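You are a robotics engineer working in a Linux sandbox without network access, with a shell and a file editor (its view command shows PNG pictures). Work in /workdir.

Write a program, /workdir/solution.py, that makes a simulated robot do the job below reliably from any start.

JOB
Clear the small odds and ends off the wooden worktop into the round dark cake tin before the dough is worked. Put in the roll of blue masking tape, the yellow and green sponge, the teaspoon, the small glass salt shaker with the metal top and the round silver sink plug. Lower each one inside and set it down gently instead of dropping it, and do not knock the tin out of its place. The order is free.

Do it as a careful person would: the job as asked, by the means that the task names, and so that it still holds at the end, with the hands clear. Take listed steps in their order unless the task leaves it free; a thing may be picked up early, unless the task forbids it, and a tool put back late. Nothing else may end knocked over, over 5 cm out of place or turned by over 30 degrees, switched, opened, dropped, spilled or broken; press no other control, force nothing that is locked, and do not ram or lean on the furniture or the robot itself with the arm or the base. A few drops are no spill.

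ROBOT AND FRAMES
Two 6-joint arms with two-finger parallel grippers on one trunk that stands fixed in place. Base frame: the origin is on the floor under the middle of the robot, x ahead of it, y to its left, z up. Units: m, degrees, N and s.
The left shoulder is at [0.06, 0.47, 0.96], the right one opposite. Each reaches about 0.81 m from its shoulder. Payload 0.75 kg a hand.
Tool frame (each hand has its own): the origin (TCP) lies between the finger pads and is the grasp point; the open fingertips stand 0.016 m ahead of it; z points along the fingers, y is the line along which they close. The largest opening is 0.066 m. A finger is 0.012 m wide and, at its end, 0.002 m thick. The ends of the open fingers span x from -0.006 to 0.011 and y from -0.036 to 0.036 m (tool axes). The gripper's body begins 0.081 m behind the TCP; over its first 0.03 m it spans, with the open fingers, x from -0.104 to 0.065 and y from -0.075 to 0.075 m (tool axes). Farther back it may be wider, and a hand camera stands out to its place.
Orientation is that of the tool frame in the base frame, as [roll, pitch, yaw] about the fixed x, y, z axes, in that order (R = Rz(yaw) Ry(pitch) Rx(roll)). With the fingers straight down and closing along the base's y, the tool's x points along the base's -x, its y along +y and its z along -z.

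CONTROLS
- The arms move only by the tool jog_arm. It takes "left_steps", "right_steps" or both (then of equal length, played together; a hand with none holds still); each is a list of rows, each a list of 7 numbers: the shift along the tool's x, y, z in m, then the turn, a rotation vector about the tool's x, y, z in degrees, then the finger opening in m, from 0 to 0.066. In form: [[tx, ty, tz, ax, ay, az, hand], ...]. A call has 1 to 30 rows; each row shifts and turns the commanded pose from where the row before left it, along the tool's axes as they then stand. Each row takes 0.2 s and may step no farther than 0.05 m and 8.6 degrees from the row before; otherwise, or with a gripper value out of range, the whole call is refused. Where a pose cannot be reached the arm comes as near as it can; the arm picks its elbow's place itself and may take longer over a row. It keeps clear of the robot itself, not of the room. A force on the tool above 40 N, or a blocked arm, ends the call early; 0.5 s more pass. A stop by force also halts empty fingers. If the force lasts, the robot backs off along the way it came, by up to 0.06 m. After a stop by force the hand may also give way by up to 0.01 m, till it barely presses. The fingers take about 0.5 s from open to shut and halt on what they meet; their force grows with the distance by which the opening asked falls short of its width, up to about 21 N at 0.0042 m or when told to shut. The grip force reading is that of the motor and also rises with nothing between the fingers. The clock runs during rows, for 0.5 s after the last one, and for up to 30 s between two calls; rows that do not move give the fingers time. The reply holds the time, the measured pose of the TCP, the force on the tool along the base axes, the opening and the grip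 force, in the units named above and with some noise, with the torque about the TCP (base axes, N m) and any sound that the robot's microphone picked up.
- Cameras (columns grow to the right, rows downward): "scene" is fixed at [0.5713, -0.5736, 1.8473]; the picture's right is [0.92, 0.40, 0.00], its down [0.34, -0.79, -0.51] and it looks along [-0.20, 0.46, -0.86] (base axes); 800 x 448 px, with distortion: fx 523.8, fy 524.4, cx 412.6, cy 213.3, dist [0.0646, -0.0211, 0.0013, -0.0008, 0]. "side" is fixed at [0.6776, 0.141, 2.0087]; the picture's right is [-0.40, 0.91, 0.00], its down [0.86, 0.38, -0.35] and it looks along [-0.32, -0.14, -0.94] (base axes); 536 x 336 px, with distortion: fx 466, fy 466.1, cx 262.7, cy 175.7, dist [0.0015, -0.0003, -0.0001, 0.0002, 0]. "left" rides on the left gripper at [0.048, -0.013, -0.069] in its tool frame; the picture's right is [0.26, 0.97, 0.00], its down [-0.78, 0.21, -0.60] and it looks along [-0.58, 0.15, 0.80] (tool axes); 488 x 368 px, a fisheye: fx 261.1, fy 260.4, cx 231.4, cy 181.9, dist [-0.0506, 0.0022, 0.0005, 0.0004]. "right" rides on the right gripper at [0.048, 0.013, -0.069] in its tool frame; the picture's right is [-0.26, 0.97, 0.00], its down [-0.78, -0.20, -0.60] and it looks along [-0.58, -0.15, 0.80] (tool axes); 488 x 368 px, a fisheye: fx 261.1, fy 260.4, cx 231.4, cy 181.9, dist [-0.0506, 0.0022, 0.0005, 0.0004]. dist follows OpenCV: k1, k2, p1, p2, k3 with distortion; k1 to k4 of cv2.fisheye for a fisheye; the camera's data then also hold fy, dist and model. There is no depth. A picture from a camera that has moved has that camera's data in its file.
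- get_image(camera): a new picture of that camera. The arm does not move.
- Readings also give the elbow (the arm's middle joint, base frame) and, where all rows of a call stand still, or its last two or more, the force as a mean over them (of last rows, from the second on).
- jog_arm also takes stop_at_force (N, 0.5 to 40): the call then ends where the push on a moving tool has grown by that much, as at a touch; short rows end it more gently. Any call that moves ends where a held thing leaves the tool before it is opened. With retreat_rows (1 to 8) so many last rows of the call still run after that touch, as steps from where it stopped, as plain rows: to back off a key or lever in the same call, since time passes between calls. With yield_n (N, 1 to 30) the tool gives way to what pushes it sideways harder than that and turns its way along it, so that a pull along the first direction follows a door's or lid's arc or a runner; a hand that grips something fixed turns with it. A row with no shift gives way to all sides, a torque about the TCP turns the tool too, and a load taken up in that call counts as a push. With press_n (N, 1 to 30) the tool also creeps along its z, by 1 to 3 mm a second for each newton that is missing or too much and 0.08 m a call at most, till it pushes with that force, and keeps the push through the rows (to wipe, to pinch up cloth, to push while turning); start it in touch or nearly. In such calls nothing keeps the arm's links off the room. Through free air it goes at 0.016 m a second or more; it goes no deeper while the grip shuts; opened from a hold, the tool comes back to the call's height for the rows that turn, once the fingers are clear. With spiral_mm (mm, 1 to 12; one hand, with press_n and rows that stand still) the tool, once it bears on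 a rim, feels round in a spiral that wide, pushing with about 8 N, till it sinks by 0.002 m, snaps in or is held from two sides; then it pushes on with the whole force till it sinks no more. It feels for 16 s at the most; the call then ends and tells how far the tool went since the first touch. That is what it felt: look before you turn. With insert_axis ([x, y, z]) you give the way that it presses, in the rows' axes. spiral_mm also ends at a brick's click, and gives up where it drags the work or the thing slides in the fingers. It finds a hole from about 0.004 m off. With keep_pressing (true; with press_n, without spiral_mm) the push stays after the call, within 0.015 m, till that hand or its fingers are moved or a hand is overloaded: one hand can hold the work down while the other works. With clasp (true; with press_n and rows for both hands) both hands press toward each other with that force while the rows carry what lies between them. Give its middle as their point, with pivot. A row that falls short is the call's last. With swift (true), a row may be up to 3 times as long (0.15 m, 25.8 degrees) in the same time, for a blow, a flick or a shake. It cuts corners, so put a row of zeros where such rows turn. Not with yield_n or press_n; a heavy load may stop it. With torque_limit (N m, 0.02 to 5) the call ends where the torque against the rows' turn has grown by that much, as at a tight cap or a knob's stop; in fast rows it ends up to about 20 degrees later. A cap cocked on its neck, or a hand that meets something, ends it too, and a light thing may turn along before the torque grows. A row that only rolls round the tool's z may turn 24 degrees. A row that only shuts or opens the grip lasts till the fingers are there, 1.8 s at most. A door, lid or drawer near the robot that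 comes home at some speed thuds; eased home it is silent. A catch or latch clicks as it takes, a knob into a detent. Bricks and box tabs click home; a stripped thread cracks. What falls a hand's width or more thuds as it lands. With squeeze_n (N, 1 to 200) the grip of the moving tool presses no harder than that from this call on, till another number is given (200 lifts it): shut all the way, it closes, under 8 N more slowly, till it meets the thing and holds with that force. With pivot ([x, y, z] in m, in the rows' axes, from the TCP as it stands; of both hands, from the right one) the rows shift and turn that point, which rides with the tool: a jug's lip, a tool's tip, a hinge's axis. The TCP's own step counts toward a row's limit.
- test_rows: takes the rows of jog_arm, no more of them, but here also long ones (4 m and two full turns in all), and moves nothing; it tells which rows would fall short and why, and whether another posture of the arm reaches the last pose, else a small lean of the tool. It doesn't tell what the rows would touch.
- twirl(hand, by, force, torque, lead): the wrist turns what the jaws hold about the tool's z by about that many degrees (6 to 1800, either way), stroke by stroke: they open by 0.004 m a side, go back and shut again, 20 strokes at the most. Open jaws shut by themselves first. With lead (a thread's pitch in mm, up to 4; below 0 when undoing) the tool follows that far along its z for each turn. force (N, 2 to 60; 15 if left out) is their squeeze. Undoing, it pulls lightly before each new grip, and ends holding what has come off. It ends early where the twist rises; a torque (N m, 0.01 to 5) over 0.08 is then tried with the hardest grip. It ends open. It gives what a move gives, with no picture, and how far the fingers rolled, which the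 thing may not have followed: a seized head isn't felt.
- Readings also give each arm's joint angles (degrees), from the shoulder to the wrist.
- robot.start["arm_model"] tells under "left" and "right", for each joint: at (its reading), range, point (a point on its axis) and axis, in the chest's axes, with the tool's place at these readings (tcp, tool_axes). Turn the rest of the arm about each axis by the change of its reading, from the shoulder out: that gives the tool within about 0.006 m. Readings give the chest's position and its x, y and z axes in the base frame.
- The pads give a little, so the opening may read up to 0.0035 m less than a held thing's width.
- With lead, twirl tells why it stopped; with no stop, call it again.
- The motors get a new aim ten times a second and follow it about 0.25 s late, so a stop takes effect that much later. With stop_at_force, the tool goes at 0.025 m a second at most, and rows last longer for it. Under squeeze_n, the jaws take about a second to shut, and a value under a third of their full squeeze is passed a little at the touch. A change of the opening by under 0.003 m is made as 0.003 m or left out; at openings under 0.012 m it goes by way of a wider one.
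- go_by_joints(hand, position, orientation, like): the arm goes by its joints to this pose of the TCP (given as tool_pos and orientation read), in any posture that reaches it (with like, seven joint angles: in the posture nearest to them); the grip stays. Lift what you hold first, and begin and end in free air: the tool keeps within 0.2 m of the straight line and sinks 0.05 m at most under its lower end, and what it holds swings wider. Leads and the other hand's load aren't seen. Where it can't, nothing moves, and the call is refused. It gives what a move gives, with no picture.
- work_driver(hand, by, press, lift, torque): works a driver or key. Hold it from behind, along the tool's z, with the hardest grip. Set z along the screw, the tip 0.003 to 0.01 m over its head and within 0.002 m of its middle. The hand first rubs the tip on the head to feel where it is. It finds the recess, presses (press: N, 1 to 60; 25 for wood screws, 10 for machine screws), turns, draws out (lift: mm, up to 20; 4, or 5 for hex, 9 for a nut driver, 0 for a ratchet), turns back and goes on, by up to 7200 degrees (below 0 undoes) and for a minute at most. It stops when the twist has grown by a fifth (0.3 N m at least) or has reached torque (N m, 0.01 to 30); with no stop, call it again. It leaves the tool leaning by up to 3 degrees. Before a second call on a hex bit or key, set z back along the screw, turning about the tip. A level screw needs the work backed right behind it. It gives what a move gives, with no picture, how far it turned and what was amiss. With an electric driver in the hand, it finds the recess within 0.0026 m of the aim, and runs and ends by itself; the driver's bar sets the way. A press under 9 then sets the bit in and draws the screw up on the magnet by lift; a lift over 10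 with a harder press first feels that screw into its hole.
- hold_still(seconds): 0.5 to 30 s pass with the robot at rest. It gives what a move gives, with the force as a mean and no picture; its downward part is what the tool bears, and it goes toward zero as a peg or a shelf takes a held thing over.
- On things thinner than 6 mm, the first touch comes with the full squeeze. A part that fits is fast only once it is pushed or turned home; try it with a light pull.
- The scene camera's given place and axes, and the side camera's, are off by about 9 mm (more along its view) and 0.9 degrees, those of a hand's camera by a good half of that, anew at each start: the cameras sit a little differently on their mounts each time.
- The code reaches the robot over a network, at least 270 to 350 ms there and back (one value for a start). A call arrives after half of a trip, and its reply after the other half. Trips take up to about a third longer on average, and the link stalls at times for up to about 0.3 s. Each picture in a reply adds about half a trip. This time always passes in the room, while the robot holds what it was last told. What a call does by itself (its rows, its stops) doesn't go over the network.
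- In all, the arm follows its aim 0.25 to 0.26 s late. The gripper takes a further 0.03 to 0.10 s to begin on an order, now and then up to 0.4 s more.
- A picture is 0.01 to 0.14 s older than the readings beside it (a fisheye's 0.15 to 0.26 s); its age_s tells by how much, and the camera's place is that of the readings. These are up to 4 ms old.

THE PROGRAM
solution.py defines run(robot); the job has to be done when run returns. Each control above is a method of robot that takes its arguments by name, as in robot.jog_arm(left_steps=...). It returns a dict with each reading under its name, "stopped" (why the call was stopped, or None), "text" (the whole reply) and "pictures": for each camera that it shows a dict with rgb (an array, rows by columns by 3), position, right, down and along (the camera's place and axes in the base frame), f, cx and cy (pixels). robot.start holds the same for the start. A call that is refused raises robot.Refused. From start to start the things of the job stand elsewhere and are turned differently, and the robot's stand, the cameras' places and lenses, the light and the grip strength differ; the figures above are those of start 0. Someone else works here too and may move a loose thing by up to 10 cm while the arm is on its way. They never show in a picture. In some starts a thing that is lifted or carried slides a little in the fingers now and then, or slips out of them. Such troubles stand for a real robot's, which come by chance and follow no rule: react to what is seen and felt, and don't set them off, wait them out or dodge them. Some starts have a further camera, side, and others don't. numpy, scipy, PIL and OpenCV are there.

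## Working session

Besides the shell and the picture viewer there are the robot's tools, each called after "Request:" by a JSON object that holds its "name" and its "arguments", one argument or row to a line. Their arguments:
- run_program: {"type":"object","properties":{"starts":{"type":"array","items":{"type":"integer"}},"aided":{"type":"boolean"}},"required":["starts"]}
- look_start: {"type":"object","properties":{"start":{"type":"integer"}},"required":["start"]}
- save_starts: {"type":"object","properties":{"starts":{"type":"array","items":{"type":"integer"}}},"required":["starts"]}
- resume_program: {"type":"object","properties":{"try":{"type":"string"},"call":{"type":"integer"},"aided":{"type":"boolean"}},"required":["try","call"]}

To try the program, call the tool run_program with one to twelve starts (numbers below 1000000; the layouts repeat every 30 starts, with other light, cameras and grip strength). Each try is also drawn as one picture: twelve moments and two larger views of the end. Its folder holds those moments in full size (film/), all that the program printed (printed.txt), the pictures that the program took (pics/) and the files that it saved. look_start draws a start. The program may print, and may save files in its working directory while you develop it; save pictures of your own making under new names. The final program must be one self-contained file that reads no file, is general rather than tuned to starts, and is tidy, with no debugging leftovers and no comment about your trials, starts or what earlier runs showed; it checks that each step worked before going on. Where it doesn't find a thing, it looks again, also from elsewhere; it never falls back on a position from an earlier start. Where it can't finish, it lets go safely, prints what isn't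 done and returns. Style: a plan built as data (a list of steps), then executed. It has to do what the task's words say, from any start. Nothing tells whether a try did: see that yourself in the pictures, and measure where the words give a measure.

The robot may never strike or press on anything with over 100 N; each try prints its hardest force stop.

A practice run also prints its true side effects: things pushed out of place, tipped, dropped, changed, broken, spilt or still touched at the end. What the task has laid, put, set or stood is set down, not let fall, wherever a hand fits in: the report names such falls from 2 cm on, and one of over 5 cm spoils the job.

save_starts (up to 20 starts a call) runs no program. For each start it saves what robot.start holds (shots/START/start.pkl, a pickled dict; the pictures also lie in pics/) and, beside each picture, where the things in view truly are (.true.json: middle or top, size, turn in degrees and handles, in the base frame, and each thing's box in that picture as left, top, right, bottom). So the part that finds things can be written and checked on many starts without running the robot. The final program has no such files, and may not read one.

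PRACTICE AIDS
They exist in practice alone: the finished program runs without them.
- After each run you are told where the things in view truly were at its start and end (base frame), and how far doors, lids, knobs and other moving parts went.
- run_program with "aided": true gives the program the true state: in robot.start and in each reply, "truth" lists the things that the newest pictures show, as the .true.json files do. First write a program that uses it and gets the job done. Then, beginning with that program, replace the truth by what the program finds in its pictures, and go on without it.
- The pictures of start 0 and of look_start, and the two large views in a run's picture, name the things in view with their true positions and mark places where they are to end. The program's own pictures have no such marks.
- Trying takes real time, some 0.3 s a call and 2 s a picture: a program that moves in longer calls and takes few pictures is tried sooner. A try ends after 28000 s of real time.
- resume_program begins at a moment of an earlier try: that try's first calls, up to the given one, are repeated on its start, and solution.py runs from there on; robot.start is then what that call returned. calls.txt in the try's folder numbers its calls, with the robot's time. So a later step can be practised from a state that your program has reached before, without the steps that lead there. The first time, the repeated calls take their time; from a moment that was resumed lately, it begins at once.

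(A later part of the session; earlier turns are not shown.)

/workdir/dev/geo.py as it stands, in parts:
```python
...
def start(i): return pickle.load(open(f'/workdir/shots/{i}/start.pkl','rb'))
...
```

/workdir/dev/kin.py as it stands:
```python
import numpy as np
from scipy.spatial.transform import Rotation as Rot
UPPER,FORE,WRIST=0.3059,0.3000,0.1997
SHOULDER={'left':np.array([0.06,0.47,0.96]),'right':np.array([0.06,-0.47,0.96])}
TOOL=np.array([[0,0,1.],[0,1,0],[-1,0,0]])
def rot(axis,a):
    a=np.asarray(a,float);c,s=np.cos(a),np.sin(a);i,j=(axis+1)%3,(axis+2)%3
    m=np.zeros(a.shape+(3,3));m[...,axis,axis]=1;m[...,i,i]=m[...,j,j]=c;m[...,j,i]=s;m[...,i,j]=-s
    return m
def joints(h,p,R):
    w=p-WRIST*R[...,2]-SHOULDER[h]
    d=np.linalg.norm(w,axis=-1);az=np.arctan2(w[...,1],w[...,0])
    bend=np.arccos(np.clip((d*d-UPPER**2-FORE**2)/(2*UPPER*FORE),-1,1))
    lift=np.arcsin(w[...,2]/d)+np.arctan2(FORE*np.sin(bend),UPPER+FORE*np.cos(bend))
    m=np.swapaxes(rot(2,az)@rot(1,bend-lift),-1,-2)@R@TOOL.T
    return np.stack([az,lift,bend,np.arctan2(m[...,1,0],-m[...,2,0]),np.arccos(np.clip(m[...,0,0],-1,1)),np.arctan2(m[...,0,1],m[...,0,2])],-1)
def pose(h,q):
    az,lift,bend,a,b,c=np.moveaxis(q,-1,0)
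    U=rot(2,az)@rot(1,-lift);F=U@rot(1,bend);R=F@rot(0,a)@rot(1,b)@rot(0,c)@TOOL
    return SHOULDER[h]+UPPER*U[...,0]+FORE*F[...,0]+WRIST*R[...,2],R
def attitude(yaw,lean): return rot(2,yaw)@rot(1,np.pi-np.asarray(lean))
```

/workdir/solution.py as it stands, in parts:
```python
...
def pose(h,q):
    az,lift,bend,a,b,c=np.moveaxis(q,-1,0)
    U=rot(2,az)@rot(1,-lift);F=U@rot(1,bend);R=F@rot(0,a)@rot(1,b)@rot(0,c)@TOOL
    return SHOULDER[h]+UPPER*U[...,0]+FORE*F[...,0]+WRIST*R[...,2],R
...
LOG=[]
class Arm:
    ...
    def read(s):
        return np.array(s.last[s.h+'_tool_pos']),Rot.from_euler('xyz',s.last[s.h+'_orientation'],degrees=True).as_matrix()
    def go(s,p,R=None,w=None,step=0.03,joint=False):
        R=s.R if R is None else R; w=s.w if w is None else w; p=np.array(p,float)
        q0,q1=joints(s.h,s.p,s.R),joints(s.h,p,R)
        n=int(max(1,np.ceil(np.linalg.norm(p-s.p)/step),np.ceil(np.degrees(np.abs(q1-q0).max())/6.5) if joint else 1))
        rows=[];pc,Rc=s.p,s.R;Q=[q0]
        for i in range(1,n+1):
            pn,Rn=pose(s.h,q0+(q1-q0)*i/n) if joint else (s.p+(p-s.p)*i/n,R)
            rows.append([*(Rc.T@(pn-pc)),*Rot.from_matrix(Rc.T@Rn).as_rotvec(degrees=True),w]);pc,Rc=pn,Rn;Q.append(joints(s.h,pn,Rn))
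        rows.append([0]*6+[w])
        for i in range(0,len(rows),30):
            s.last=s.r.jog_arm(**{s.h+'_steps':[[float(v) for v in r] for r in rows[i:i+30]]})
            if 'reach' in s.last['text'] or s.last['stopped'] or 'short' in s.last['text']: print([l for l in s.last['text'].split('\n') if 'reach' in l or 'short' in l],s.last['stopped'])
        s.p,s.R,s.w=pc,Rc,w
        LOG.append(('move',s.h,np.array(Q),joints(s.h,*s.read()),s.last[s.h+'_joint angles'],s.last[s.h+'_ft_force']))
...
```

Request:
{"name": "run_program", "arguments": {
  "starts": [35,44,60,47],
  "aided": true
}}

```text
start 35: the program ran to its end; ended at 210 s after 127 calls; force stops 0; side effects: none; picture: runs/006_start35/film.png
truly, at the start (base frame, m): masking tape middle [0.494, 0.385, 0.912], turned -173.0 degrees; cake tin middle [0.401, 0.009, 0.937], turned 175.0 degrees; sponge middle [0.498, -0.2, 0.916]; teaspoon middle [0.508, 0.249, 0.907], turned -22.0 degrees; salt shaker middle [0.407, 0.16, 0.944], turned 87.0 degrees; plug middle [0.383, -0.183, 0.913], turned -106.0 degrees
truly, at the end (base frame, m): masking tape middle [0.494, 0.385, 0.912], turned -173.0 degrees; cake tin middle [0.401, 0.009, 0.937], turned 175.0 degrees; sponge middle [0.498, -0.2, 0.916]; teaspoon middle [0.508, 0.249, 0.907], turned -22.0 degrees; salt shaker middle [0.407, 0.16, 0.944], turned 87.0 degrees; plug middle [0.383, -0.183, 0.913], turned -106.0 degrees; salt mill middle [0.5, -0.48, 0.99], turned -90.0 degrees
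truly, parts that move: kitchen scale tare button slides from 0 (shut) to 2 (open) mm: -0 at the start, -0 to -0 on the way, -0 at the end; top tool unit drawer slides from 0 (shut) to 475 (open) mm: 0 at the start, 0 to 0 on the way, 0 at the end; second tool unit drawer slides from 0 (shut) to 475 (open) mm: 0 at the start, 0 to 0 on the way, 0 at the end

start 44: the program crashed; ended at 167 s after 107 calls; force stops 0; side effects: none; picture: runs/006_start44/film.png
truly, at the start (base frame, m): masking tape middle [0.399, 0.407, 0.912], turned 13.0 degrees; cake tin middle [0.455, -0.106, 0.937], turned -2.0 degrees; sponge middle [0.54, -0.29, 0.916]; teaspoon middle [0.504, 0.157, 0.907], turned -171.0 degrees; salt shaker middle [0.384, 0.107, 0.944], turned 2.0 degrees; plug middle [0.45, -0.335, 0.913], turned 67.0 degrees; salt mill middle [0.5, -0.53, 0.99], turned -90.0 degrees
truly, at the end (base frame, m): masking tape middle [0.399, 0.407, 0.912], turned 13.0 degrees; cake tin middle [0.455, -0.106, 0.937], turned -2.0 degrees; sponge middle [0.54, -0.29, 0.916]; teaspoon middle [0.504, 0.157, 0.907], turned -171.0 degrees; salt shaker middle [0.384, 0.107, 0.944], turned 2.0 degrees; plug middle [0.45, -0.335, 0.913], turned 67.0 degrees; kitchen scale tare button middle [0.359, 0.755, 0.919], slid to -0.0 (shut 0.0, open 0.002)
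truly, parts that move: kitchen scale tare button slides from 0 (shut) to 2 (open) mm: -0 at the start, -0 to -0 on the way, -0 at the end; top tool unit drawer slides from 0 (shut) to 475 (open) mm: 0 at the start, 0 to 0 on the way, 0 at the end; second tool unit drawer slides from 0 (shut) to 475 (open) mm: 0 at the start, 0 to 0 on the way, 0 at the end
Traceback (most recent call last):
  File "solution.py", line 70, in run
    if n=='cake tin': park(a)
                      ~~~~^^^
  File "solution.py", line 52, in park
    def park(a): a.go([0.27,SHOULDER[a.h][1],1.16],attitude(0,0),joint=True,w=0.066)
                 ~~~~^^^^^^^^^^^^^^^^^^^^^^^^^^^^^^^^^^^^^^^^^^^^^^^^^^^^^^^^^^^^^^^
  File "solution.py", line 40, in go
    s.last=s.r.jog_arm(**{s.h+'_steps':[[float(v) for v in r] for r in rows[i:i+30]]})
           ~~~~~~~~~~~^^^^^^^^^^^^^^^^^^^^^^^^^^^^^^^^^^^^^^^^^^^^^^^^^^^^^^^^^^^^^^^^
Refused: row 1 steps farther than a row can; nothing moved

start 60: the program crashed; ended at 102 s after 67 calls; force stops 1, the hardest at 40 N; side effects: none; picture: runs/006_start60/film.png
truly, at the start (base frame, m): masking tape middle [0.379, 0.399, 0.912], turned -143.0 degrees; cake tin middle [0.483, 0.01, 0.937], turned -90.0 degrees; sponge middle [0.483, -0.344, 0.916]; teaspoon middle [0.527, 0.19, 0.907], turned 39.0 degrees; salt shaker middle [0.38, 0.205, 0.944], turned -164.0 degrees; plug middle [0.455, -0.182, 0.913], turned -117.0 degrees; salt mill middle [0.5, -0.48, 0.99], turned -90.0 degrees
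truly, at the end (base frame, m): masking tape middle [0.379, 0.399, 0.912], turned -143.0 degrees; cake tin middle [0.483, 0.01, 0.937], turned -90.0 degrees; sponge middle [0.483, -0.344, 0.916]; teaspoon middle [0.527, 0.19, 0.907], turned 39.0 degrees; salt shaker middle [0.38, 0.205, 0.944], turned -164.0 degrees; plug middle [0.455, -0.182, 0.913], turned -117.0 degrees; salt mill middle [0.5, -0.48, 0.99], turned -90.0 degrees
truly, parts that move: kitchen scale tare button slides from 0 (shut) to 2 (open) mm: -0 at the start, -0 to -0 on the way, -0 at the end; top tool unit drawer slides from 0 (shut) to 475 (open) mm: 0 at the start, 0 to 0 on the way, 0 at the end
[] stopped in row 2 (left hand): the force on the tool passed its limit at 40 N (the readings are from after the stop); the commanded pose is now the measured one
Traceback (most recent call last):
  File "solution.py", line 70, in run
    if n=='cake tin': park(a)
                      ~~~~^^^
  File "solution.py", line 52, in park
    def park(a): a.go([0.27,SHOULDER[a.h][1],1.16],attitude(0,0),joint=True,w=0.066)
                 ~~~~^^^^^^^^^^^^^^^^^^^^^^^^^^^^^^^^^^^^^^^^^^^^^^^^^^^^^^^^^^^^^^^
  File "solution.py", line 40, in go
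    s.last=s.r.jog_arm(**{s.h+'_steps':[[float(v) for v in r] for r in rows[i:i+30]]})
           ~~~~~~~~~~~^^^^^^^^^^^^^^^^^^^^^^^^^^^^^^^^^^^^^^^^^^^^^^^^^^^^^^^^^^^^^^^^
Refused: row 1 steps farther than a row can; nothing moved

start 47: the program crashed; ended at 197 s after 117 calls; force stops 0; side effects: none; picture: runs/006_start47/film.png
truly, at the start (base frame, m): masking tape middle [0.296, 0.401, 0.912], turned -114.0 degrees; cake tin middle [0.335, -0.051, 0.937], turned 33.0 degrees; sponge middle [0.376, -0.383, 0.916]; teaspoon middle [0.338, 0.268, 0.907], turned 175.0 degrees; salt shaker middle [0.402, 0.164, 0.944], turned 78.0 degrees; plug middle [0.281, -0.259, 0.913], turned 135.0 degrees
truly, at the end (base frame, m): masking tape middle [0.337, 0.361, 0.912], turned -111.0 degrees; cake tin middle [0.335, -0.051, 0.937], turned 33.0 degrees; sponge middle [0.376, -0.383, 0.916]; teaspoon middle [0.338, 0.268, 0.907], turned 175.0 degrees; salt shaker middle [0.402, 0.164, 0.944], turned 78.0 degrees; plug middle [0.281, -0.259, 0.913], turned 135.0 degrees; salt mill middle [0.4, -0.53, 0.99], turned -90.0 degrees; kitchen scale tare button middle [0.259, 0.755, 0.919], slid to -0.0 (shut 0.0, open 0.002); kitchen scale middle [0.345, 0.81, 0.909], turned -90.0 degrees
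truly, parts that move: kitchen scale tare button slides from 0 (shut) to 2 (open) mm: -0 at the start, -0 to -0 on the way, -0 at the end; top tool unit drawer slides from 0 (shut) to 475 (open) mm: 0 at the start, 0 to 0 on the way, 0 at the end
Traceback (most recent call last):
  File "solution.py", line 65, in run
    a.go(hi,R,joint=True)
    ~~~~^^^^^^^^^^^^^^^^^
  File "solution.py", line 40, in go
    s.last=s.r.jog_arm(**{s.h+'_steps':[[float(v) for v in r] for r in rows[i:i+30]]})
           ~~~~~~~~~~~^^^^^^^^^^^^^^^^^^^^^^^^^^^^^^^^^^^^^^^^^^^^^^^^^^^^^^^^^^^^^^^^
Refused: row 1 steps farther than a row can; nothing moved
```

```bash
cd /workdir; grep -n -i "stop" runs/006_start60/calls.txt; tail -8 runs/006_start60/calls.txt; cat > dev/t3.py <<'EOF'
import sys;sys.path.insert(0,'dev')
from geo import *
from kin import *
np.set_printoptions(precision=2,suppress=True,linewidth=160)
L=pickle.load(open(sys.argv[1],'rb'))
for e in L[:int(sys.argv[2])]:
    if e[0]=='move':
        _,h,Q,q,raw,F=e
        print(h[0],'q',np.degrees(q).round(0),'dq',np.degrees(Q[-1]-Q[0]).round(1),'last',np.sign(Q[-1]-Q[-2]).astype(int),'lag',np.degrees(Q[-1]-q),F)
EOF
python3 dev/t3.py runs/006_start35/log.pkl 48
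```

```text
59 93.3 s get_image
60 94.8 s jog_arm
61 95.2 s get_image
62 96.7 s jog_arm
63 97.0 s get_image
64 98.3 s jog_arm
65 99.6 s jog_arm
66 101.2 s jog_arm
l q [  1. 103.  83.  -1. 110.   1.] dq [49.1 25.7 25.8 -0.1 -0.7 49.1] last [ 1  1  1 -1 -1  1] lag [-0.79  0.76  0.35  0.52 -0.19 -0.6 ] [11.7, -1.7, 10.7]
r q [ -2. 103.  83.   1. 110.  -1.] dq [-60.1  45.5  53.6   0.   -8.8 -60. ] last [-1  1  1  1 -1 -1] lag [ 1.59  0.9   0.55 -1.05 -0.37  1.13] [10.1, -0.3, 12.1]
l q [-10.  58.  37.  -1. 112.  -4.] dq [-11.1 -45.9 -47.8  -0.    1.8  -4.6] last [-1 -1 -1 -1  1 -1] lag [-0.73 -0.74 -1.02  0.77  0.04 -0.34] [-22.7, 4.5, -14.5]
l q [-11.  60.  56.  -1.  96.  -4.] dq [  0.3   4.2  20.3   0.  -16.    0.3] last [ 1  1  1  1 -1  1] lag [-0.3   1.88  0.56  0.64 -0.43  0.07] [24.3, -4.6, 8.4]
l q [-10.  60.  70.  -1.  81.  -4.] dq [  0.3  -1.7  13.8   0.  -15.5   0.3] last [ 1 -1  1  1 -1  1] lag [-0.1   0.08  0.4   0.71 -0.26 -0.12] [6.0, -1.8, 6.4]
l q [-10.  60.  74.  -1.  76.  -4.] dq [-0.1  0.3  4.3 -0.  -4.  -0.1] last [-1  1  1 -1 -1 -1] lag [-0.22  0.39  0.34  0.64 -0.2  -0.17] [9.2, -3.1, 4.4]
l q [-10.  60.  74.  -1.  77.  -4.] dq [ 0.3 -0.5 -0.9  0.   0.4  0.3] last [ 1 -1 -1  1  1  1] lag [-0.01 -0.08 -0.48  0.64  0.14 -0.05] [-15.8, 2.2, -4.8]
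l q [-10.  60.  74.  -1.  77.  -4.] dq [ 0.2  0.6  0.7  0.  -0.1  0.2] last [ 1  1  1  1 -1  1] lag [-0.13  0.51  0.24  0.64  0.01 -0.07] [10.2, -3.1, 3.9]
l q [-11.  58.  36.  -1. 112.  -4.] dq [ -0.9  -3.  -38.2  -0.   35.2  -0.9] last [-1 -1 -1 -1  1 -1] lag [-0.55 -0.24 -0.52  0.65  0.23 -0.2 ] [-23.3, 5.2, -16.6]
l q [-16.  75.  66.  11.  78. 151.] dq [ -5.3  19.1  30.7  12.1 -33.8 155.7] last [-1  1  1  1 -1  1] lag [-0.6   1.47  0.23  0.96 -0.25 -0.31] [18.0, -4.6, 8.7]
l q [-16.  76.  80.  12.  65. 148.] dq [ -0.6   0.5  14.1   1.2 -13.1  -3.8] last [-1 -1  1  1 -1 -1] lag [-0.71  1.36  0.43  0.94 -0.34 -0.94] [15.9, -4.3, 6.2]
l q [-16.  74.  93.  15.  50. 144.] dq [  1.   -3.3  12.4   2.1 -15.5  -3.5] last [ 1 -1  1  1 -1 -1] lag [-0.03 -0.43  0.37  0.84 -0.23 -0.54] [2.9, -2.3, 6.7]
l q [-16.  73.  96.  16.  46. 143.] dq [-0.5 -1.   2.7  1.2 -3.5 -2.1] last [-1 -1  1  1 -1 -1] lag [-0.41 -0.46  0.22  0.94 -0.04 -0.79] [1.9, -0.2, 6.5]
l q [-15.  73.  96.  15.  46. 144.] dq [ 1.3  0.4  0.3 -0.6 -0.3  1.6] last [ 1  1  1 -1 -1  1] lag [-0.11 -0.05  0.37  0.75 -0.26 -0.52] [3.9, -1.8, 5.6]
l q [-15.  73.  96.  15.  46. 145.] dq [ 0.4 -0.1 -0.3 -0.2  0.1  0.6] last [ 1 -1 -1 -1  1  1] lag [-0.25 -0.15  0.    0.83 -0.05 -0.65] [-3.6, -0.2, 1.4]
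l q [-16.  76.  67.  11.  78. 151.] dq [ -1.5   3.6 -29.2  -3.7  32.2   7.2] last [-1 -1 -1 -1  1  1] lag [-0.65  0.83 -0.48  0.63  0.11 -0.37] [-6.1, 1.9, -9.7]
l q [-26.  42.  18.  -0. 114. -58.] dq [  -9.9  -34.4  -48.7  -12.1   36.5 -209.3] last [-1 -1 -1 -1  1 -1] lag [-0.38 -0.07  0.04  0.15 -0.08 -0.61] [-27.0, 14.2, -16.8]
l q [-26.  45.  33.  -0. 105. -58.] dq [ -0.2   5.3  15.4  -0.  -10.1  -0.2] last [-1  1  1 -1 -1 -1] lag [-0.32  2.22  0.62  0.22 -0.31 -0.58] [28.9, -13.6, 10.6]
l q [-26.  47.  49.  -0.  89. -58.] dq [  0.4   1.   16.2  -0.  -15.2   0.4] last [ 1 -1  1 -1 -1  1] lag [ 0.15  1.9   0.38  0.18 -0.25 -0.16] [23.6, -12.2, 4.1]
l q [-25.  47.  54.  -0.  85. -58.] dq [ 0.6  0.9  5.3  0.  -4.4  0.6] last [ 1  1  1  1 -1  1] lag [-0.01  2.07  0.43  0.29 -0.33  0.15] [24.4, -12.6, 2.3]
l q [-26.  47.  54.  -0.  85. -58.] dq [-0.5 -0.3 -0.7 -0.   0.4 -0.5] last [-1 -1 -1 -1  1 -1] lag [-0.23  1.66 -0.28  0.21  0.03 -0.16] [-6.8, 3.6, -8.7]
l q [-26.  47.  54.  -0.  85. -58.] dq [-0.6  0.4  0.4 -0.  -0.1 -0.6] last [-1  1  1 -1 -1 -1] lag [-0.3   2.13  0.38  0.23 -0.16 -0.23] [11.2, -5.6, -2.4]
l q [-26.  42.  18.  -0. 114. -58.] dq [  0.3  -7.2 -36.6   0.   29.4   0.3] last [ 1 -1 -1  1  1  1] lag [-0.04 -0.01 -0.1   0.34  0.02  0.  ] [-26.6, 12.3, -16.2]
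l q [-31.  47.  23.  12. 107. 128.] dq [ -5.    7.1   5.8  13.2  -7.5 186.1] last [-1  1  1  1 -1  1] lag [-0.48  1.98  0.48  0.74 -0.26  0.04] [28.1, -16.7, 16.4]
l q [-31.  53.  47.  12.  90. 124.] dq [ -0.3   6.   23.9  -0.5 -17.4  -4.3] last [-1  1  1 -1 -1 -1] lag [-0.25  2.2   0.79  0.41 -0.41 -0.26] [22.4, -13.4, 7.0]
l q [-31.  54.  62.  12.  75. 121.] dq [  0.6   0.5  15.1   0.4 -14.4  -2.7] last [ 1 -1  1  1 -1 -1] lag [-0.13  1.68  0.64  0.71 -0.33 -0.5 ] [17.3, -10.9, 4.3]
l q [-31.  54.  65.  13.  72. 121.] dq [ 0.2 -0.3  3.4  0.2 -3.6 -0.6] last [ 1 -1  1  1 -1 -1] lag [-0.08  1.29  0.76  0.72 -0.49 -0.51] [15.0, -9.5, 2.9]
l q [-31.  54.  66.  13.  72. 120.] dq [-0.3  0.2  0.1  0.   0.2 -0.3] last [-1  1  1  1  1 -1] lag [-0.36  1.44  0.61  0.66 -0.26 -0.5 ] [15.5, -8.7, 0.8]
l q [-31.  54.  66.  13.  72. 121.] dq [ 0.3  0.1 -0.1 -0.   0.1  0.3] last [ 1  1 -1 -1  1  1] lag [-0.09  1.45  0.42  0.63 -0.11 -0.28] [10.9, -5.9, 0.1]
l q [-31.  50.  24.  12. 107. 128.] dq [ -0.4  -6.4 -42.4  -0.   35.2   7.7] last [-1 -1 -1  1  1  1] lag [-0.5  -0.19 -0.32  0.76  0.17 -0.06] [-24.5, 15.0, -18.4]
l q [-42.  49.  22.   0. 117.  34.] dq [-10.5   0.2  -1.2 -13.2  10.2 -94.3] last [-1  1 -1 -1  1 -1] lag [-0.14  0.37  0.34 -0.22 -0.08 -0.15] [-4.1, 3.8, -3.5]
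l q [-41.  53.  46.   0.  99.  34.] dq [  0.8   5.4  23.1   0.  -17.7   0.8] last [ 1  1  1 -1 -1  1] lag [ 0.14  1.65  0.04 -0.18 -0.08  0.22] [21.2, -18.0, 8.8]
l q [-42.  55.  53.   0.  94.  33.] dq [-1.1  2.   7.4  0.  -5.4 -1.1] last [-1  1  1  1 -1 -1] lag [-0.12  1.67  0.1  -0.24 -0.06 -0.03] [19.6, -17.2, 7.7]
```

```bash
cd /workdir; python3 - <<'EOF'
s=open('solution.py').read()
s=s.replace("        rows=[];pc,Rc=s.p,s.R;Q=[q0]\n","""        while joint:
            P,M=pose(s.h,q0+(q1-q0)*np.linspace(0,1,n+1)[:,None])
            if np.linalg.norm(np.diff(P,axis=0),axis=1).max()<0.04 and Rot.from_matrix(np.swapaxes(M[:-1],1,2)@M[1:]).magnitude().max()<0.145: break
            n+=1
        rows=[];pc,Rc=s.p,s.R;Q=[q0]
""")
s=s.replace("s.last['stopped'])\n","s.last['stopped'],np.degrees(q0).round(),np.degrees(q1).round(),s.last[s.h+'_ft_force'])\n            if s.last['stopped']:\n                pc,Rc=s.read();LOG.append(('stop',s.h));break\n")
open('solution.py','w').write(s)
EOF
```

```text
(no output)
```

Request:
{"name": "run_program", "arguments": {
  "starts": [44,60,47],
  "aided": true
}}

```text
start 44: the program ran to its end; ended at 173 s after 107 calls; force stops 0; side effects: none; picture: runs/007_start44/film.png
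truly, at the start (base frame, m): masking tape middle [0.399, 0.407, 0.912], turned 13.0 degrees; cake tin middle [0.455, -0.106, 0.937], turned -2.0 degrees; sponge middle [0.54, -0.29, 0.916]; teaspoon middle [0.504, 0.157, 0.907], turned -171.0 degrees; salt shaker middle [0.384, 0.107, 0.944], turned 2.0 degrees; plug middle [0.45, -0.335, 0.913], turned 67.0 degrees; salt mill middle [0.5, -0.53, 0.99], turned -90.0 degrees
truly, at the end (base frame, m): masking tape middle [0.399, 0.407, 0.912], turned 13.0 degrees; cake tin middle [0.455, -0.106, 0.937], turned -2.0 degrees; sponge middle [0.54, -0.29, 0.916]; teaspoon middle [0.504, 0.157, 0.907], turned -171.0 degrees; salt shaker middle [0.384, 0.107, 0.944], turned 2.0 degrees; plug middle [0.45, -0.335, 0.913], turned 67.0 degrees; salt mill middle [0.5, -0.53, 0.99], turned -90.0 degrees; kitchen scale tare button middle [0.359, 0.755, 0.919], slid to -0.0 (shut 0.0, open 0.002)
truly, parts that move: kitchen scale tare button slides from 0 (shut) to 2 (open) mm: -0 at the start, -0 to -0 on the way, -0 at the end; top tool unit drawer slides from 0 (shut) to 475 (open) mm: 0 at the start, 0 to 0 on the way, 0 at the end; second tool unit drawer slides from 0 (shut) to 475 (open) mm: 0 at the start, 0 to 0 on the way, 0 at the end

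start 60: the program ran to its end; ended at 177 s after 117 calls; force stops 2, the hardest at 40 N; side effects: none; picture: runs/007_start60/film.png
truly, at the start (base frame, m): masking tape middle [0.379, 0.399, 0.912], turned -143.0 degrees; cake tin middle [0.483, 0.01, 0.937], turned -90.0 degrees; sponge middle [0.483, -0.344, 0.916]; teaspoon middle [0.527, 0.19, 0.907], turned 39.0 degrees; salt shaker middle [0.38, 0.205, 0.944], turned -164.0 degrees; plug middle [0.455, -0.182, 0.913], turned -117.0 degrees; salt mill middle [0.5, -0.48, 0.99], turned -90.0 degrees
truly, at the end (base frame, m): masking tape middle [0.379, 0.399, 0.912], turned -143.0 degrees; cake tin middle [0.483, 0.01, 0.937], turned -90.0 degrees; sponge middle [0.483, -0.344, 0.916]; teaspoon middle [0.527, 0.19, 0.907], turned 39.0 degrees; salt shaker middle [0.38, 0.205, 0.944], turned -164.0 degrees; plug middle [0.455, -0.182, 0.913], turned -117.0 degrees; salt mill middle [0.5, -0.48, 0.99], turned -90.0 degrees; kitchen scale tare button middle [0.359, 0.805, 0.919], slid to -0.0 (shut 0.0, open 0.002)
truly, parts that move: kitchen scale tare button slides from 0 (shut) to 2 (open) mm: -0 at the start, -0 to -0 on the way, -0 at the end; top tool unit drawer slides from 0 (shut) to 475 (open) mm: 0 at the start, 0 to 0 on the way, 0 at the end
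[] stopped in row 6 (left hand): the force on the tool passed its limit at 40 N (the readings are from after the stop); the commanded pose is now the measured one [-36.  41.  17.  14. 103. 131.] [-40.  65.  47.   0. 108. -91.] [-13.9, 9.2, -7.7]
[] stopped in row 2 (left hand): the force on the tool passed its limit at 40 N (the readings are from after the stop); the commanded pose is now the measured one [-53.  38.  21.  19.  78. 146.] [-52.  42.  30.  19.  73. 146.] [2.3, -4.4, 1.7]

start 47: the program ran to its end; ended at 231 s after 137 calls; force stops 0; side effects: none; picture: runs/007_start47/film.png
truly, at the start (base frame, m): masking tape middle [0.296, 0.401, 0.912], turned -114.0 degrees; cake tin middle [0.335, -0.051, 0.937], turned 33.0 degrees; sponge middle [0.376, -0.383, 0.916]; teaspoon middle [0.338, 0.268, 0.907], turned 175.0 degrees; salt shaker middle [0.402, 0.164, 0.944], turned 78.0 degrees; plug middle [0.281, -0.259, 0.913], turned 135.0 degrees
truly, at the end (base frame, m): masking tape middle [0.296, 0.401, 0.912], turned -114.0 degrees; cake tin middle [0.335, -0.051, 0.937], turned 33.0 degrees; sponge middle [0.376, -0.383, 0.916]; teaspoon middle [0.387, 0.282, 0.907], turned 174.0 degrees; salt shaker middle [0.402, 0.164, 0.944], turned 78.0 degrees; plug middle [0.281, -0.259, 0.913], turned 135.0 degrees; salt mill middle [0.4, -0.53, 0.99], turned -90.0 degrees; kitchen scale tare button middle [0.259, 0.755, 0.919], slid to -0.0 (shut 0.0, open 0.002); kitchen scale middle [0.345, 0.81, 0.909], turned -90.0 degrees
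truly, parts that move: kitchen scale tare button slides from 0 (shut) to 2 (open) mm: -0 at the start, -0 to -0 on the way, -0 at the end; top tool unit drawer slides from 0 (shut) to 475 (open) mm: 0 at the start, 0 to 0 on the way, 0 at the end
```

```bash
cd /workdir; cat > dev/t4.py <<'EOF'
import sys;sys.path.insert(0,'dev')
from geo import *
from kin import *
from scipy.optimize import least_squares
np.set_printoptions(precision=2,suppress=True,linewidth=160)
runs=['runs/006_start35','runs/007_start44','runs/007_start60','runs/007_start47']
S=[]
for f in runs:
    L=pickle.load(open(f+'/log.pkl','rb'))
    st=L[-1][1]
    for h in('left','right'):
        seq=[]
        for e in L:
            if e[0]=='stop' and e[1]==h: break
            if e[0]=='move' and e[1]==h: seq.append(e)
        S.append((f,h,seq))
def load(q):
    a=np.cos(q[1]);b=np.cos(q[1]-q[2])
    return np.array([0,0.55*a+0.45*b,b,0,0,0])
def sim(h,seq,th,off):
    p0,R0=pose(h,seq[0][2][0]);D=Rot.from_rotvec(np.radians(off[3:])).as_matrix()
    q=seq[0][2][0].copy();out=[]
    for _,_,Q,qr,_,F in seq:
        P,R=pose(h,Q);Qc=joints(h,(P-p0)@D.T+p0+off[:3]*1e-3,D@R)
        for qc in Qc:
            l=load(q);sag=np.radians(th[0]*l);fr=np.radians(np.abs(th[1]+th[2]*l))
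            q=np.clip(q,qc-sag-fr,qc-sag+fr)
        out.append(np.degrees(q-qr));q=qr.copy()
    return np.array(out)
def unpack(x): 
    th=np.zeros((3,6));th[0,1:3]=x[0:2];th[1]=x[2:8];th[2,1:3]=x[8:10];return th
for f,h,seq in S:
    r=least_squares(lambda x:np.r_[sim(h,seq,unpack(x),x[10:]).ravel(),x[10:13]*0.1,x[13:]*0.3],np.r_[.5,0,.2,.3,.3,.2,.2,.2,.8,.1,np.zeros(6)],diff_step=None,x_scale=1,loss='soft_l1',f_scale=0.2)
    print(f[-7:],h[0],len(seq),'sag',r.x[:2],'fr',r.x[2:8],'frl',r.x[8:10],'off',r.x[10:],'rms',sim(h,seq,unpack(r.x),r.x[10:]).std(0))
EOF
python3 dev/t4.py
```

```text
start35 l 51 sag [ 1.83 -0.24] fr [ 0.14  0.42 -0.71  0.29  0.22  0.17] frl [0.93 1.21] off [-1.23  1.9   4.98 -0.67 -0.54  0.04] rms [0.1  0.18 0.31 0.15 0.17 0.17]
start35 r 37 sag [ 1.53 -0.79] fr [ 0.12  0.38 -1.66  0.08  0.28  0.2 ] frl [1.07 2.35] off [-0.32 -2.45  7.64  1.03 -0.74  0.07] rms [0.11 0.21 0.4  0.15 0.22 0.19]
start44 l 37 sag [ 2.01 -0.25] fr [ 0.19  0.17 -1.57 -0.13  0.28  0.17] frl [1.46 2.14] off [-2.38  3.38  7.58 -0.99 -0.57 -0.06] rms [0.12 0.13 0.21 0.13 0.16 0.18]
start44 r 37 sag [ 1.62 -0.6 ] fr [ 0.17  0.24 -0.14  0.14  0.19  0.18] frl [1.27 0.63] off [-1.01 -1.54  6.48  0.8  -0.68  0.06] rms [0.08 0.13 0.21 0.1  0.16 0.15]
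start60 l 22 sag [ 1.76 -0.53] fr [ 0.18  0.43  0.97 -0.15  0.26  0.17] frl [ 0.96 -0.52] off [-1.25  1.98  6.6  -0.95 -0.74 -0.04] rms [0.1  0.15 0.22 0.1  0.15 0.17]
start60 r 37 sag [ 1.71 -0.64] fr [ 0.18 -0.22 -2.92  0.14  0.18  0.26] frl [1.84 3.51] off [ 1.01 -0.79  1.66  0.09 -0.49 -0.29] rms [0.11 0.2  0.35 0.08 0.25 0.12]
start47 l 51 sag [ 1.94 -0.38] fr [ 0.24  0.3  -1.86  0.18  0.28  0.28] frl [1.27 2.38] off [-2.06  2.4   7.74 -1.1  -0.6  -0.03] rms [0.14 0.14 0.22 0.09 0.18 0.15]
start47 r 44 sag [ 1.76 -0.49] fr [0.18 0.35 2.65 0.23 0.23 0.19] frl [ 0.96 -2.26] off [-0.48 -1.8   9.56  1.21 -0.63 -0.15] rms [0.11 0.12 0.21 0.11 0.16 0.19]
```

```bash
cd /workdir; cp dev/kin.py dev/mot.py; cat >> dev/mot.py <<'EOF'
def slack(q):
    load=0.55*np.cos(q[1])+0.45*np.cos(q[1]-q[2])
    sag=np.radians([0,1.8*load,-0.45*np.cos(q[1]-q[2]),0,0,0])
    return sag,np.radians([0.17,0.3+1.15*load,0.42,0.15,0.22,0.18])
class Hand:
    def __init__(s,robot,h):
        s.robot,s.side=robot,h;s.note(robot.start);s.aim=s.q+slack(s.q)[0];s.opening=0.066
    def note(s,r):
        s.last=r;s.pos=np.array(r[s.side+'_tool_pos']);s.rot=Rot.from_euler('xyz',r[s.side+'_orientation'],degrees=True).as_matrix();s.q=joints(s.side,s.pos,s.rot)
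    def follow(s,Q,**k):
        rows=[];q=s.q;aim=s.aim;p,R=pose(s.side,aim)
        for goal in Q:
            sag,fr=slack(goal);d=goal-q
            lag=np.clip(aim-q-sag+fr*d/np.radians(0.03),-fr,fr)
            aim=goal+sag+lag;q=goal
            pn,Rn=pose(s.side,aim)
            t,r=R.T@(pn-p),Rot.from_matrix(R.T@Rn).as_rotvec(degrees=True)
            n=int(max(np.linalg.norm(t)/0.048,np.linalg.norm(r)/8.4))+1
            for i in range(n): rows.append([*Rot.from_rotvec(-r*i/n,degrees=True).apply(t/n),*(r/n),s.opening])
            p,R=pn,Rn
        rows.append([0]*6+[s.opening])
        for i in range(0,len(rows),30):
            s.note(s.robot.jog_arm(**{s.side+'_steps':[[float(v) for v in r] for r in rows[i:i+30]]},**k))
            if s.last['stopped']: print(s.last['stopped']); s.aim=s.q+slack(s.q)[0];return False
        s.aim=aim-(q-s.q)
        return True
    def line(s,p,R=None,step=0.02,quiet=False,**k):
        R=s.rot if R is None else R;p=np.array(p,float)
        r=Rot.from_matrix(s.rot.T@R).as_rotvec()
        n=int(max(np.linalg.norm(p-s.pos)/step,np.linalg.norm(r)/0.12))+1
        t=np.arange(1,n+1)[:,None]/n
        s.follow(joints(s.side,s.pos+(p-s.pos)*t,s.rot@Rot.from_rotvec(r*t).as_matrix()),**k)
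        if not quiet: print(s.side[0],p.round(3),'err',((s.pos-p)*1e3).round(1),Rot.from_matrix(s.rot@R.T).as_rotvec(degrees=True).round(1),s.last[s.side+'_ft_force'])
    def press(s,n=8,f=2):
        r=s.robot.jog_arm(**{s.side+'_steps':[[0]*6+[s.opening]]*n},press_n=f,insert_axis=[float(v) for v in -s.rot[2]])
        t0=s.last['time'];p0=s.pos;s.note(r);s.aim=s.q+slack(s.q)[0]
        print('press',p0,'->',s.pos,r[s.side+'_ft_force'],r['stopped'],round(r['time']-t0,1),[l for l in r['text'].split('\n') if 'press' in l])
EOF
cp dev/mot.py solution.py; cat >> solution.py <<'EOF'
def run(robot):
    T={t['name']:t for t in robot.start['truth']}
    L,R=Hand(robot,'left'),Hand(robot,'right')
    m=np.array(T['salt mill']['centre']); c=np.array(T['cake tin']['centre'])
    R.opening=0.0
    R.line([0.36,-0.47,1.135],attitude(0,0))
    for tag,o,yaw,z0 in (('rail',(0,0.066),0,1.025),('d405',(-0.088,0),0,1.02),('fisheye',(0.053,0.01),160,1.025)):
        A=attitude(np.radians(yaw),0)
        if yaw: R.line([0.36,-0.47,1.135],attitude(np.radians(80),0))
        q=m-A@[o[0],o[1],0]
        R.line([q[0],q[1],1.125],A);R.line([q[0],q[1],z0+0.02],A);R.line([q[0],q[1],z0],A)
        print(tag);R.press(14)
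        R.line([q[0],q[1],1.125],A)
    R.line([0.3,-0.47,1.15],attitude(np.radians(80),0));R.line([0.27,-0.47,1.16],attitude(0,0))
    L.opening=0.03
    for xy,A in (((0.48,0.33),attitude(0,0)),((0.27,0.30),attitude(1.2,0)),((0.50,0.50),attitude(2.7,-0.5))):
        L.line([*xy,1.06],A);L.line([*xy,0.98],A);L.line([*xy,0.95],A)
        for d in ((.002,0,0),(0,.002,0),(-.003,-.001,0),(0,0,0.003)): L.line(np.array([*xy,0.95])+d,A)
        L.line([*xy,0.93],A);L.press(10);L.line([*xy,1.06],A)
    az=np.arctan2(c[1]-0.47,c[0]-0.06);A=attitude(az+2.8,-0.35)
    L.line([0.35,0.25,1.08],attitude(az+2.8,-0.35));L.line([c[0],c[1],1.02],A);L.line([c[0],c[1],0.96],A);L.line([c[0],c[1],0.935],A);L.press(10);L.line([c[0],c[1],1.02],A)
    r=robot.go_by_joints(hand='left',position=[0.35,0.3,1.1],orientation=[180,0,180]);print(r['text'])
EOF
```

```text
(no output)
```

Request:
{"name": "run_program", "arguments": {
  "starts": [7],
  "aided": true
}}

```text
start 7: the program ran to its end; ended at 120 s after 56 calls; force stops 0; side effects: none; picture: runs/008_start7/film.png
truly, at the start (base frame, m): masking tape middle [0.319, 0.438, 0.912], turned 104.0 degrees; cake tin middle [0.383, 0.01, 0.937], turned -90.0 degrees; sponge middle [0.407, -0.242, 0.916]; teaspoon middle [0.39, 0.224, 0.907], turned -64.0 degrees; salt shaker middle [0.243, 0.157, 0.944], turned 133.0 degrees; plug middle [0.287, -0.206, 0.913], turned 118.0 degrees; salt mill middle [0.4, -0.48, 0.99], turned -90.0 degrees
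truly, at the end (base frame, m): masking tape middle [0.319, 0.438, 0.912], turned 104.0 degrees; cake tin middle [0.383, 0.01, 0.937], turned -90.0 degrees; sponge middle [0.407, -0.242, 0.916]; teaspoon middle [0.39, 0.224, 0.907], turned -64.0 degrees; salt shaker middle [0.243, 0.157, 0.944], turned 133.0 degrees; plug middle [0.287, -0.206, 0.913], turned 118.0 degrees; salt mill middle [0.4, -0.48, 0.99], turned -90.0 degrees
truly, parts that move: top tool unit drawer slides from 0 (shut) to 475 (open) mm: 0 at the start, 0 to 0 on the way, 0 at the end; kitchen scale tare button slides from 0 (shut) to 2 (open) mm: -0 at the start, -0 to -0 on the way, -0 at the end; left pantry cupboard door turns from 0 (shut) to 108 (open) degrees: 0 at the start, 0 to 0 on the way, 0 at the end
0, 7.4]
l [0.272 0.3   0.95 ] err [-0.7 -0.2 -0.6] [ 0.2  0.  -0.4] [-9.7, 7.0, -4.8]
l [0.27  0.302 0.95 ] err [-0.2 -0.2 -0.3] [-0.   0.2  0. ] [10.7, -11.4, -0.9]
l [0.267 0.299 0.95 ] err [ 0.1  0.5 -0.1] [ 0.  -0.2  0.1] [12.4, -8.5, 1.7]
l [0.27  0.3   0.953] err [-0.2  0.3  0.6] [-0.2  0.2  0.1] [-10.1, 6.3, -5.1]
l [0.27 0.3  0.93] err [ 0.3 -1.   0.6] [ 0.  -0.2 -0.3] [1.6, -0.1, 7.7]
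press [0.2703 0.299  0.9306] -> [0.2705 0.2985 0.924 ] [1.7, 0.0, 7.8] None 2.8 []
l [0.27 0.3  1.06] err [-1.1  0.6 -6.8] [0.8 0.6 0.1] [1.2, -2.7, -9.0]
l [0.5  0.5  1.06] err [ 0.  -0.3 -0.2] [ 0.   0.3 -0.1] [-14.9, -3.7, -4.9]
l [0.5  0.5  0.98] err [1.2 0.3 0.7] [ 0.2 -0.  -0.2] [1.7, 0.1, 7.1]
l [0.5  0.5  0.95] err [-0.3  0.3 -0.4] [ 0.1 -0.2  0.2] [1.9, 1.1, 8.2]
l [0.502 0.5   0.95 ] err [-0.2 -0.5 -1.4] [-0.1  0.3  0. ] [-14.1, -2.9, -2.9]
l [0.5   0.502 0.95 ] err [ 0.4 -0.8  0.3] [ 0.1  0.  -0.3] [18.4, 1.9, -1.2]
l [0.497 0.499 0.95 ] err [0.6 0.7 0. ] [-0.2  0.2  0.1] [16.3, 4.9, 0.0]
l [0.5   0.5   0.953] err [-1.2 -0.8 -1. ] [-0.   0.2  0.1] [-12.0, -1.7, -2.2]
l [0.5  0.5  0.93] err [0.7 0.7 2.6] [ 0.2 -0.4 -0.1] [2.6, -0.5, 7.4]
press [0.5007 0.5007 0.9326] -> [0.501  0.501  0.9258] [-0.5, 0.2, 6.5] None 2.8 []
l [0.5  0.5  1.06] err [ -1.1   0.1 -11.4] [-0.2  0.9 -0. ] [0.8, -0.6, -9.0]
l [0.35 0.25 1.08] err [1.3 1.5 2.8] [-0.  -0.1  0.6] [-9.1, 5.6, -7.0]
l [0.383 0.01  1.02 ] err [-0.3 -1.   1. ] [ 0.1  0.3 -0.2] [-15.2, 20.1, -8.6]
l [0.383 0.01  0.96 ] err [-1.1 -1.   0.4] [-0.2  0.1 -0.2] [3.0, -3.0, 6.9]
l [0.383 0.01  0.935] err [ 0.4 -0.4  0.6] [ 0.  -0.2 -0.1] [2.2, -3.2, 7.7]
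press [0.3834 0.0096 0.9356] -> [0.3844 0.0101 0.9251] [0.2, -1.0, 5.4] None 2.8 []
l [0.383 0.01  1.02 ] err [  0.    1.1 -20.9] [ 1.4  0.9 -0.1] [-8.3, 11.9, -7.9]
time: 119.8
left_tool_pos: [0.3543, 0.2952, 1.0891]
left_orientation: [179.3, -1.4, -179.9]
left_ft_force: [14.1, -10.1, 6.2]
left_torque: [-0.26, -0.25, 0.01]
left_gripper_width: 0.03
left_gripper_force: 0.0
left_joint angles: [30.6, -2.0, 0.0, 86.9, 0.1, 96.7, 30.7]
left_elbow: [0.102, 0.4451, 1.2619]
right_tool_pos: [0.2665, -0.4682, 1.1614]
right_orientation: [179.9, -0.2, 179.9]
right_ft_force: [0.9, 0.7, -0.9]
right_torque: [0.01, -0.01, 0.0]
right_gripper_width: 0.0
right_gripper_force: 22.2
right_joint angles: [0.4, -25.2, 0.0, 94.9, 0.1, 110.6, 0.5]
right_elbow: [-0.0141, -0.4711, 1.2571]
chest position: [0.0001, -0.0001, 0.9601]
chest axes: [[1.0, 0.0, 0.0], [0.0, 1.0, 0.0], [0.0, 0.0, 1.0]]
```

```bash
cd /workdir; head -52 $(ls -d runs/* | tail -1)/printed.txt | cut -c1-230
```

```text
r [ 0.36  -0.47   1.135] err [ 0.6 -0.3 -1.9] [ 0.2  0.6 -0.2] [-12.6, 1.3, -9.3]
r [ 0.4   -0.546  1.125] err [-0.7  0.   0.1] [ 0.  -0.1  0.1] [-13.5, 3.7, -9.6]
r [ 0.4   -0.546  1.045] err [ 1.1 -0.9  0.5] [-0.5 -0.1  0.2] [2.8, -1.1, 7.3]
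r [ 0.4   -0.546  1.025] err [ 0.1  1.6 -0.3] [ 0.2 -0.2 -0.1] [3.7, -0.2, 7.2]
rail
press [ 0.4001 -0.5444  1.0247] -> [ 0.3997 -0.5449  1.0118] [1.8, -0.3, 7.3] None 3.6 []
r [ 0.4   -0.546  1.125] err [ 1.1 -1.1 -8.6] [ 0.5  1.1 -0.2] [-14.2, 4.2, -10.4]
r [ 0.312 -0.48   1.125] err [ 0.4 -0.4  2.1] [ 0.2 -0.  -0.1] [12.4, -1.3, 7.0]
r [ 0.312 -0.48   1.04 ] err [-0.7 -0.2 -1. ] [-0.3  0.1  0. ] [0.9, -0.8, 6.9]
r [ 0.312 -0.48   1.02 ] err [ 0.1  0.2 -0.1] [ 0.1  0.2 -0. ] [1.7, 1.6, 6.8]
d405
press [ 0.3121 -0.4798  1.0199] -> [ 0.3123 -0.4798  1.0079] [1.7, 0.5, 7.5] None 3.6 []
r [ 0.312 -0.48   1.125] err [ 0.4 -1.3 -5.4] [ 0.1  1.  -0. ] [-9.5, -0.9, -11.9]
r [ 0.36  -0.47   1.135] err [-0.5  2.  -0.1] [ 0.2 -0.3  0.1] [-12.2, -2.0, -11.8]
r [ 0.354 -0.452  1.125] err [ 0.2 -2.3  2.3] [-0.1  0.  -0.1] [11.8, -0.8, 7.7]
r [ 0.354 -0.452  1.045] err [-0.1  2.1 -1.1] [ 0.2  0.  -0.1] [2.7, 1.7, 7.9]
r [ 0.354 -0.452  1.025] err [ 0.3 -1.9 -0.1] [-0.3 -0.1  0.4] [2.2, 0.0, 7.8]
fisheye
press [ 0.3539 -0.4544  1.0249] -> [ 0.3538 -0.4547  1.0125] [2.8, 0.9, 6.9] None 3.6 []
r [ 0.354 -0.452  1.125] err [ 1.2  1.  -7.3] [-0.   1.4 -0.1] [-11.1, -1.7, -10.2]
r [ 0.3  -0.47  1.15] err [-0.3 -1.7  1.3] [-0.2 -0.5 -0.1] [10.4, 1.4, 7.7]
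r [ 0.27 -0.47  1.16] err [-0.1  2.1  0.6] [ 0.1  0.2 -0.1] [10.6, -1.4, 8.8]
l [0.48 0.33 1.06] err [ 0.   0.3 -2.9] [ 0.3  0.5 -0.2] [-18.3, 4.9, -7.0]
l [0.48 0.33 0.98] err [ 0.9 -0.3  1.1] [-0.1 -0.3  0.4] [0.9, -0.2, 6.3]
l [0.48 0.33 0.95] err [ 0.3 -0.3 -0.7] [-0.  0.  0.] [2.5, -1.0, 6.9]
l [0.482 0.33  0.95 ] err [ 0.  -0.5 -0.3] [ 0.1  0.4 -0.1] [-16.8, 5.7, -4.2]
l [0.48  0.332 0.95 ] err [0.1 0.7 0. ] [-0.  -0.2 -0.1] [20.5, -7.6, 1.8]
l [0.477 0.329 0.95 ] err [-0.4 -0.6  0. ] [-0.1  0.  -0.1] [18.7, -4.7, -0.7]
l [0.48  0.33  0.953] err [0.1 0.9 0.2] [-0.2 -0.2 -0.1] [-16.2, 4.5, -3.8]
l [0.48 0.33 0.93] err [-0.6 -0.1  0.6] [0.3 0.  0.4] [2.3, -0.1, 7.2]
press [0.4794 0.3299 0.9306] -> [0.4799 0.3296 0.9204] [0.5, 1.4, 6.1] None 2.7 []
l [0.48 0.33 1.06] err [ -0.4  -0.3 -10.6] [ 0.4  1.  -0.1] [-19.3, 6.6, -9.0]
l [0.27 0.3  1.06] err [0.4 0.8 0.5] [-0.1  0.  -0.3] [11.7, -8.1, 4.6]
l [0.27 0.3  0.98] err [0.5 0.  1.9] [-0.  -0.   0.2] [1.6, 0.1, 7.2]
l [0.27 0.3  0.95] err [ 0.3 -0.5 -0.7] [-0.  -0.   0.1] [1.3, 0.0, 7.4]
l [0.272 0.3   0.95 ] err [-0.7 -0.2 -0.6] [ 0.2  0.  -0.4] [-9.7, 7.0, -4.8]
l [0.27  0.302 0.95 ] err [-0.2 -0.2 -0.3] [-0.   0.2  0. ] [10.7, -11.4, -0.9]
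l [0.267 0.299 0.95 ] err [ 0.1  0.5 -0.1] [ 0.  -0.2  0.1] [12.4, -8.5, 1.7]
l [0.27  0.3   0.953] err [-0.2  0.3  0.6] [-0.2  0.2  0.1] [-10.1, 6.3, -5.1]
l [0.27 0.3  0.93] err [ 0.3 -1.   0.6] [ 0.  -0.2 -0.3] [1.6, -0.1, 7.7]
press [0.2703 0.299  0.9306] -> [0.2705 0.2985 0.924 ] [1.7, 0.0, 7.8] None 2.8 []
l [0.27 0.3  1.06] err [-1.1  0.6 -6.8] [0.8 0.6 0.1] [1.2, -2.7, -9.0]
l [0.5  0.5  1.06] err [ 0.  -0.3 -0.2] [ 0.   0.3 -0.1] [-14.9, -3.7, -4.9]
l [0.5  0.5  0.98] err [1.2 0.3 0.7] [ 0.2 -0.  -0.2] [1.7, 0.1, 7.1]
l [0.5  0.5  0.95] err [-0.3  0.3 -0.4] [ 0.1 -0.2  0.2] [1.9, 1.1, 8.2]
l [0.502 0.5   0.95 ] err [-0.2 -0.5 -1.4] [-0.1  0.3  0. ] [-14.1, -2.9, -2.9]
l [0.5   0.502 0.95 ] err [ 0.4 -0.8  0.3] [ 0.1  0.  -0.3] [18.4, 1.9, -1.2]
l [0.497 0.499 0.95 ] err [0.6 0.7 0. ] [-0.2  0.2  0.1] [16.3, 4.9, 0.0]
l [0.5   0.5   0.953] err [-1.2 -0.8 -1. ] [-0.   0.2  0.1] [-12.0, -1.7, -2.2]
l [0.5  0.5  0.93] err [0.7 0.7 2.6] [ 0.2 -0.4 -0.1] [2.6, -0.5, 7.4]
press [0.5007 0.5007 0.9326] -> [0.501  0.501  0.9258] [-0.5, 0.2, 6.5] None 2.8 []
l [0.5  0.5  1.06] err [ -1.1   0.1 -11.4] [-0.2  0.9 -0. ] [0.8, -0.6, -9.0]
```

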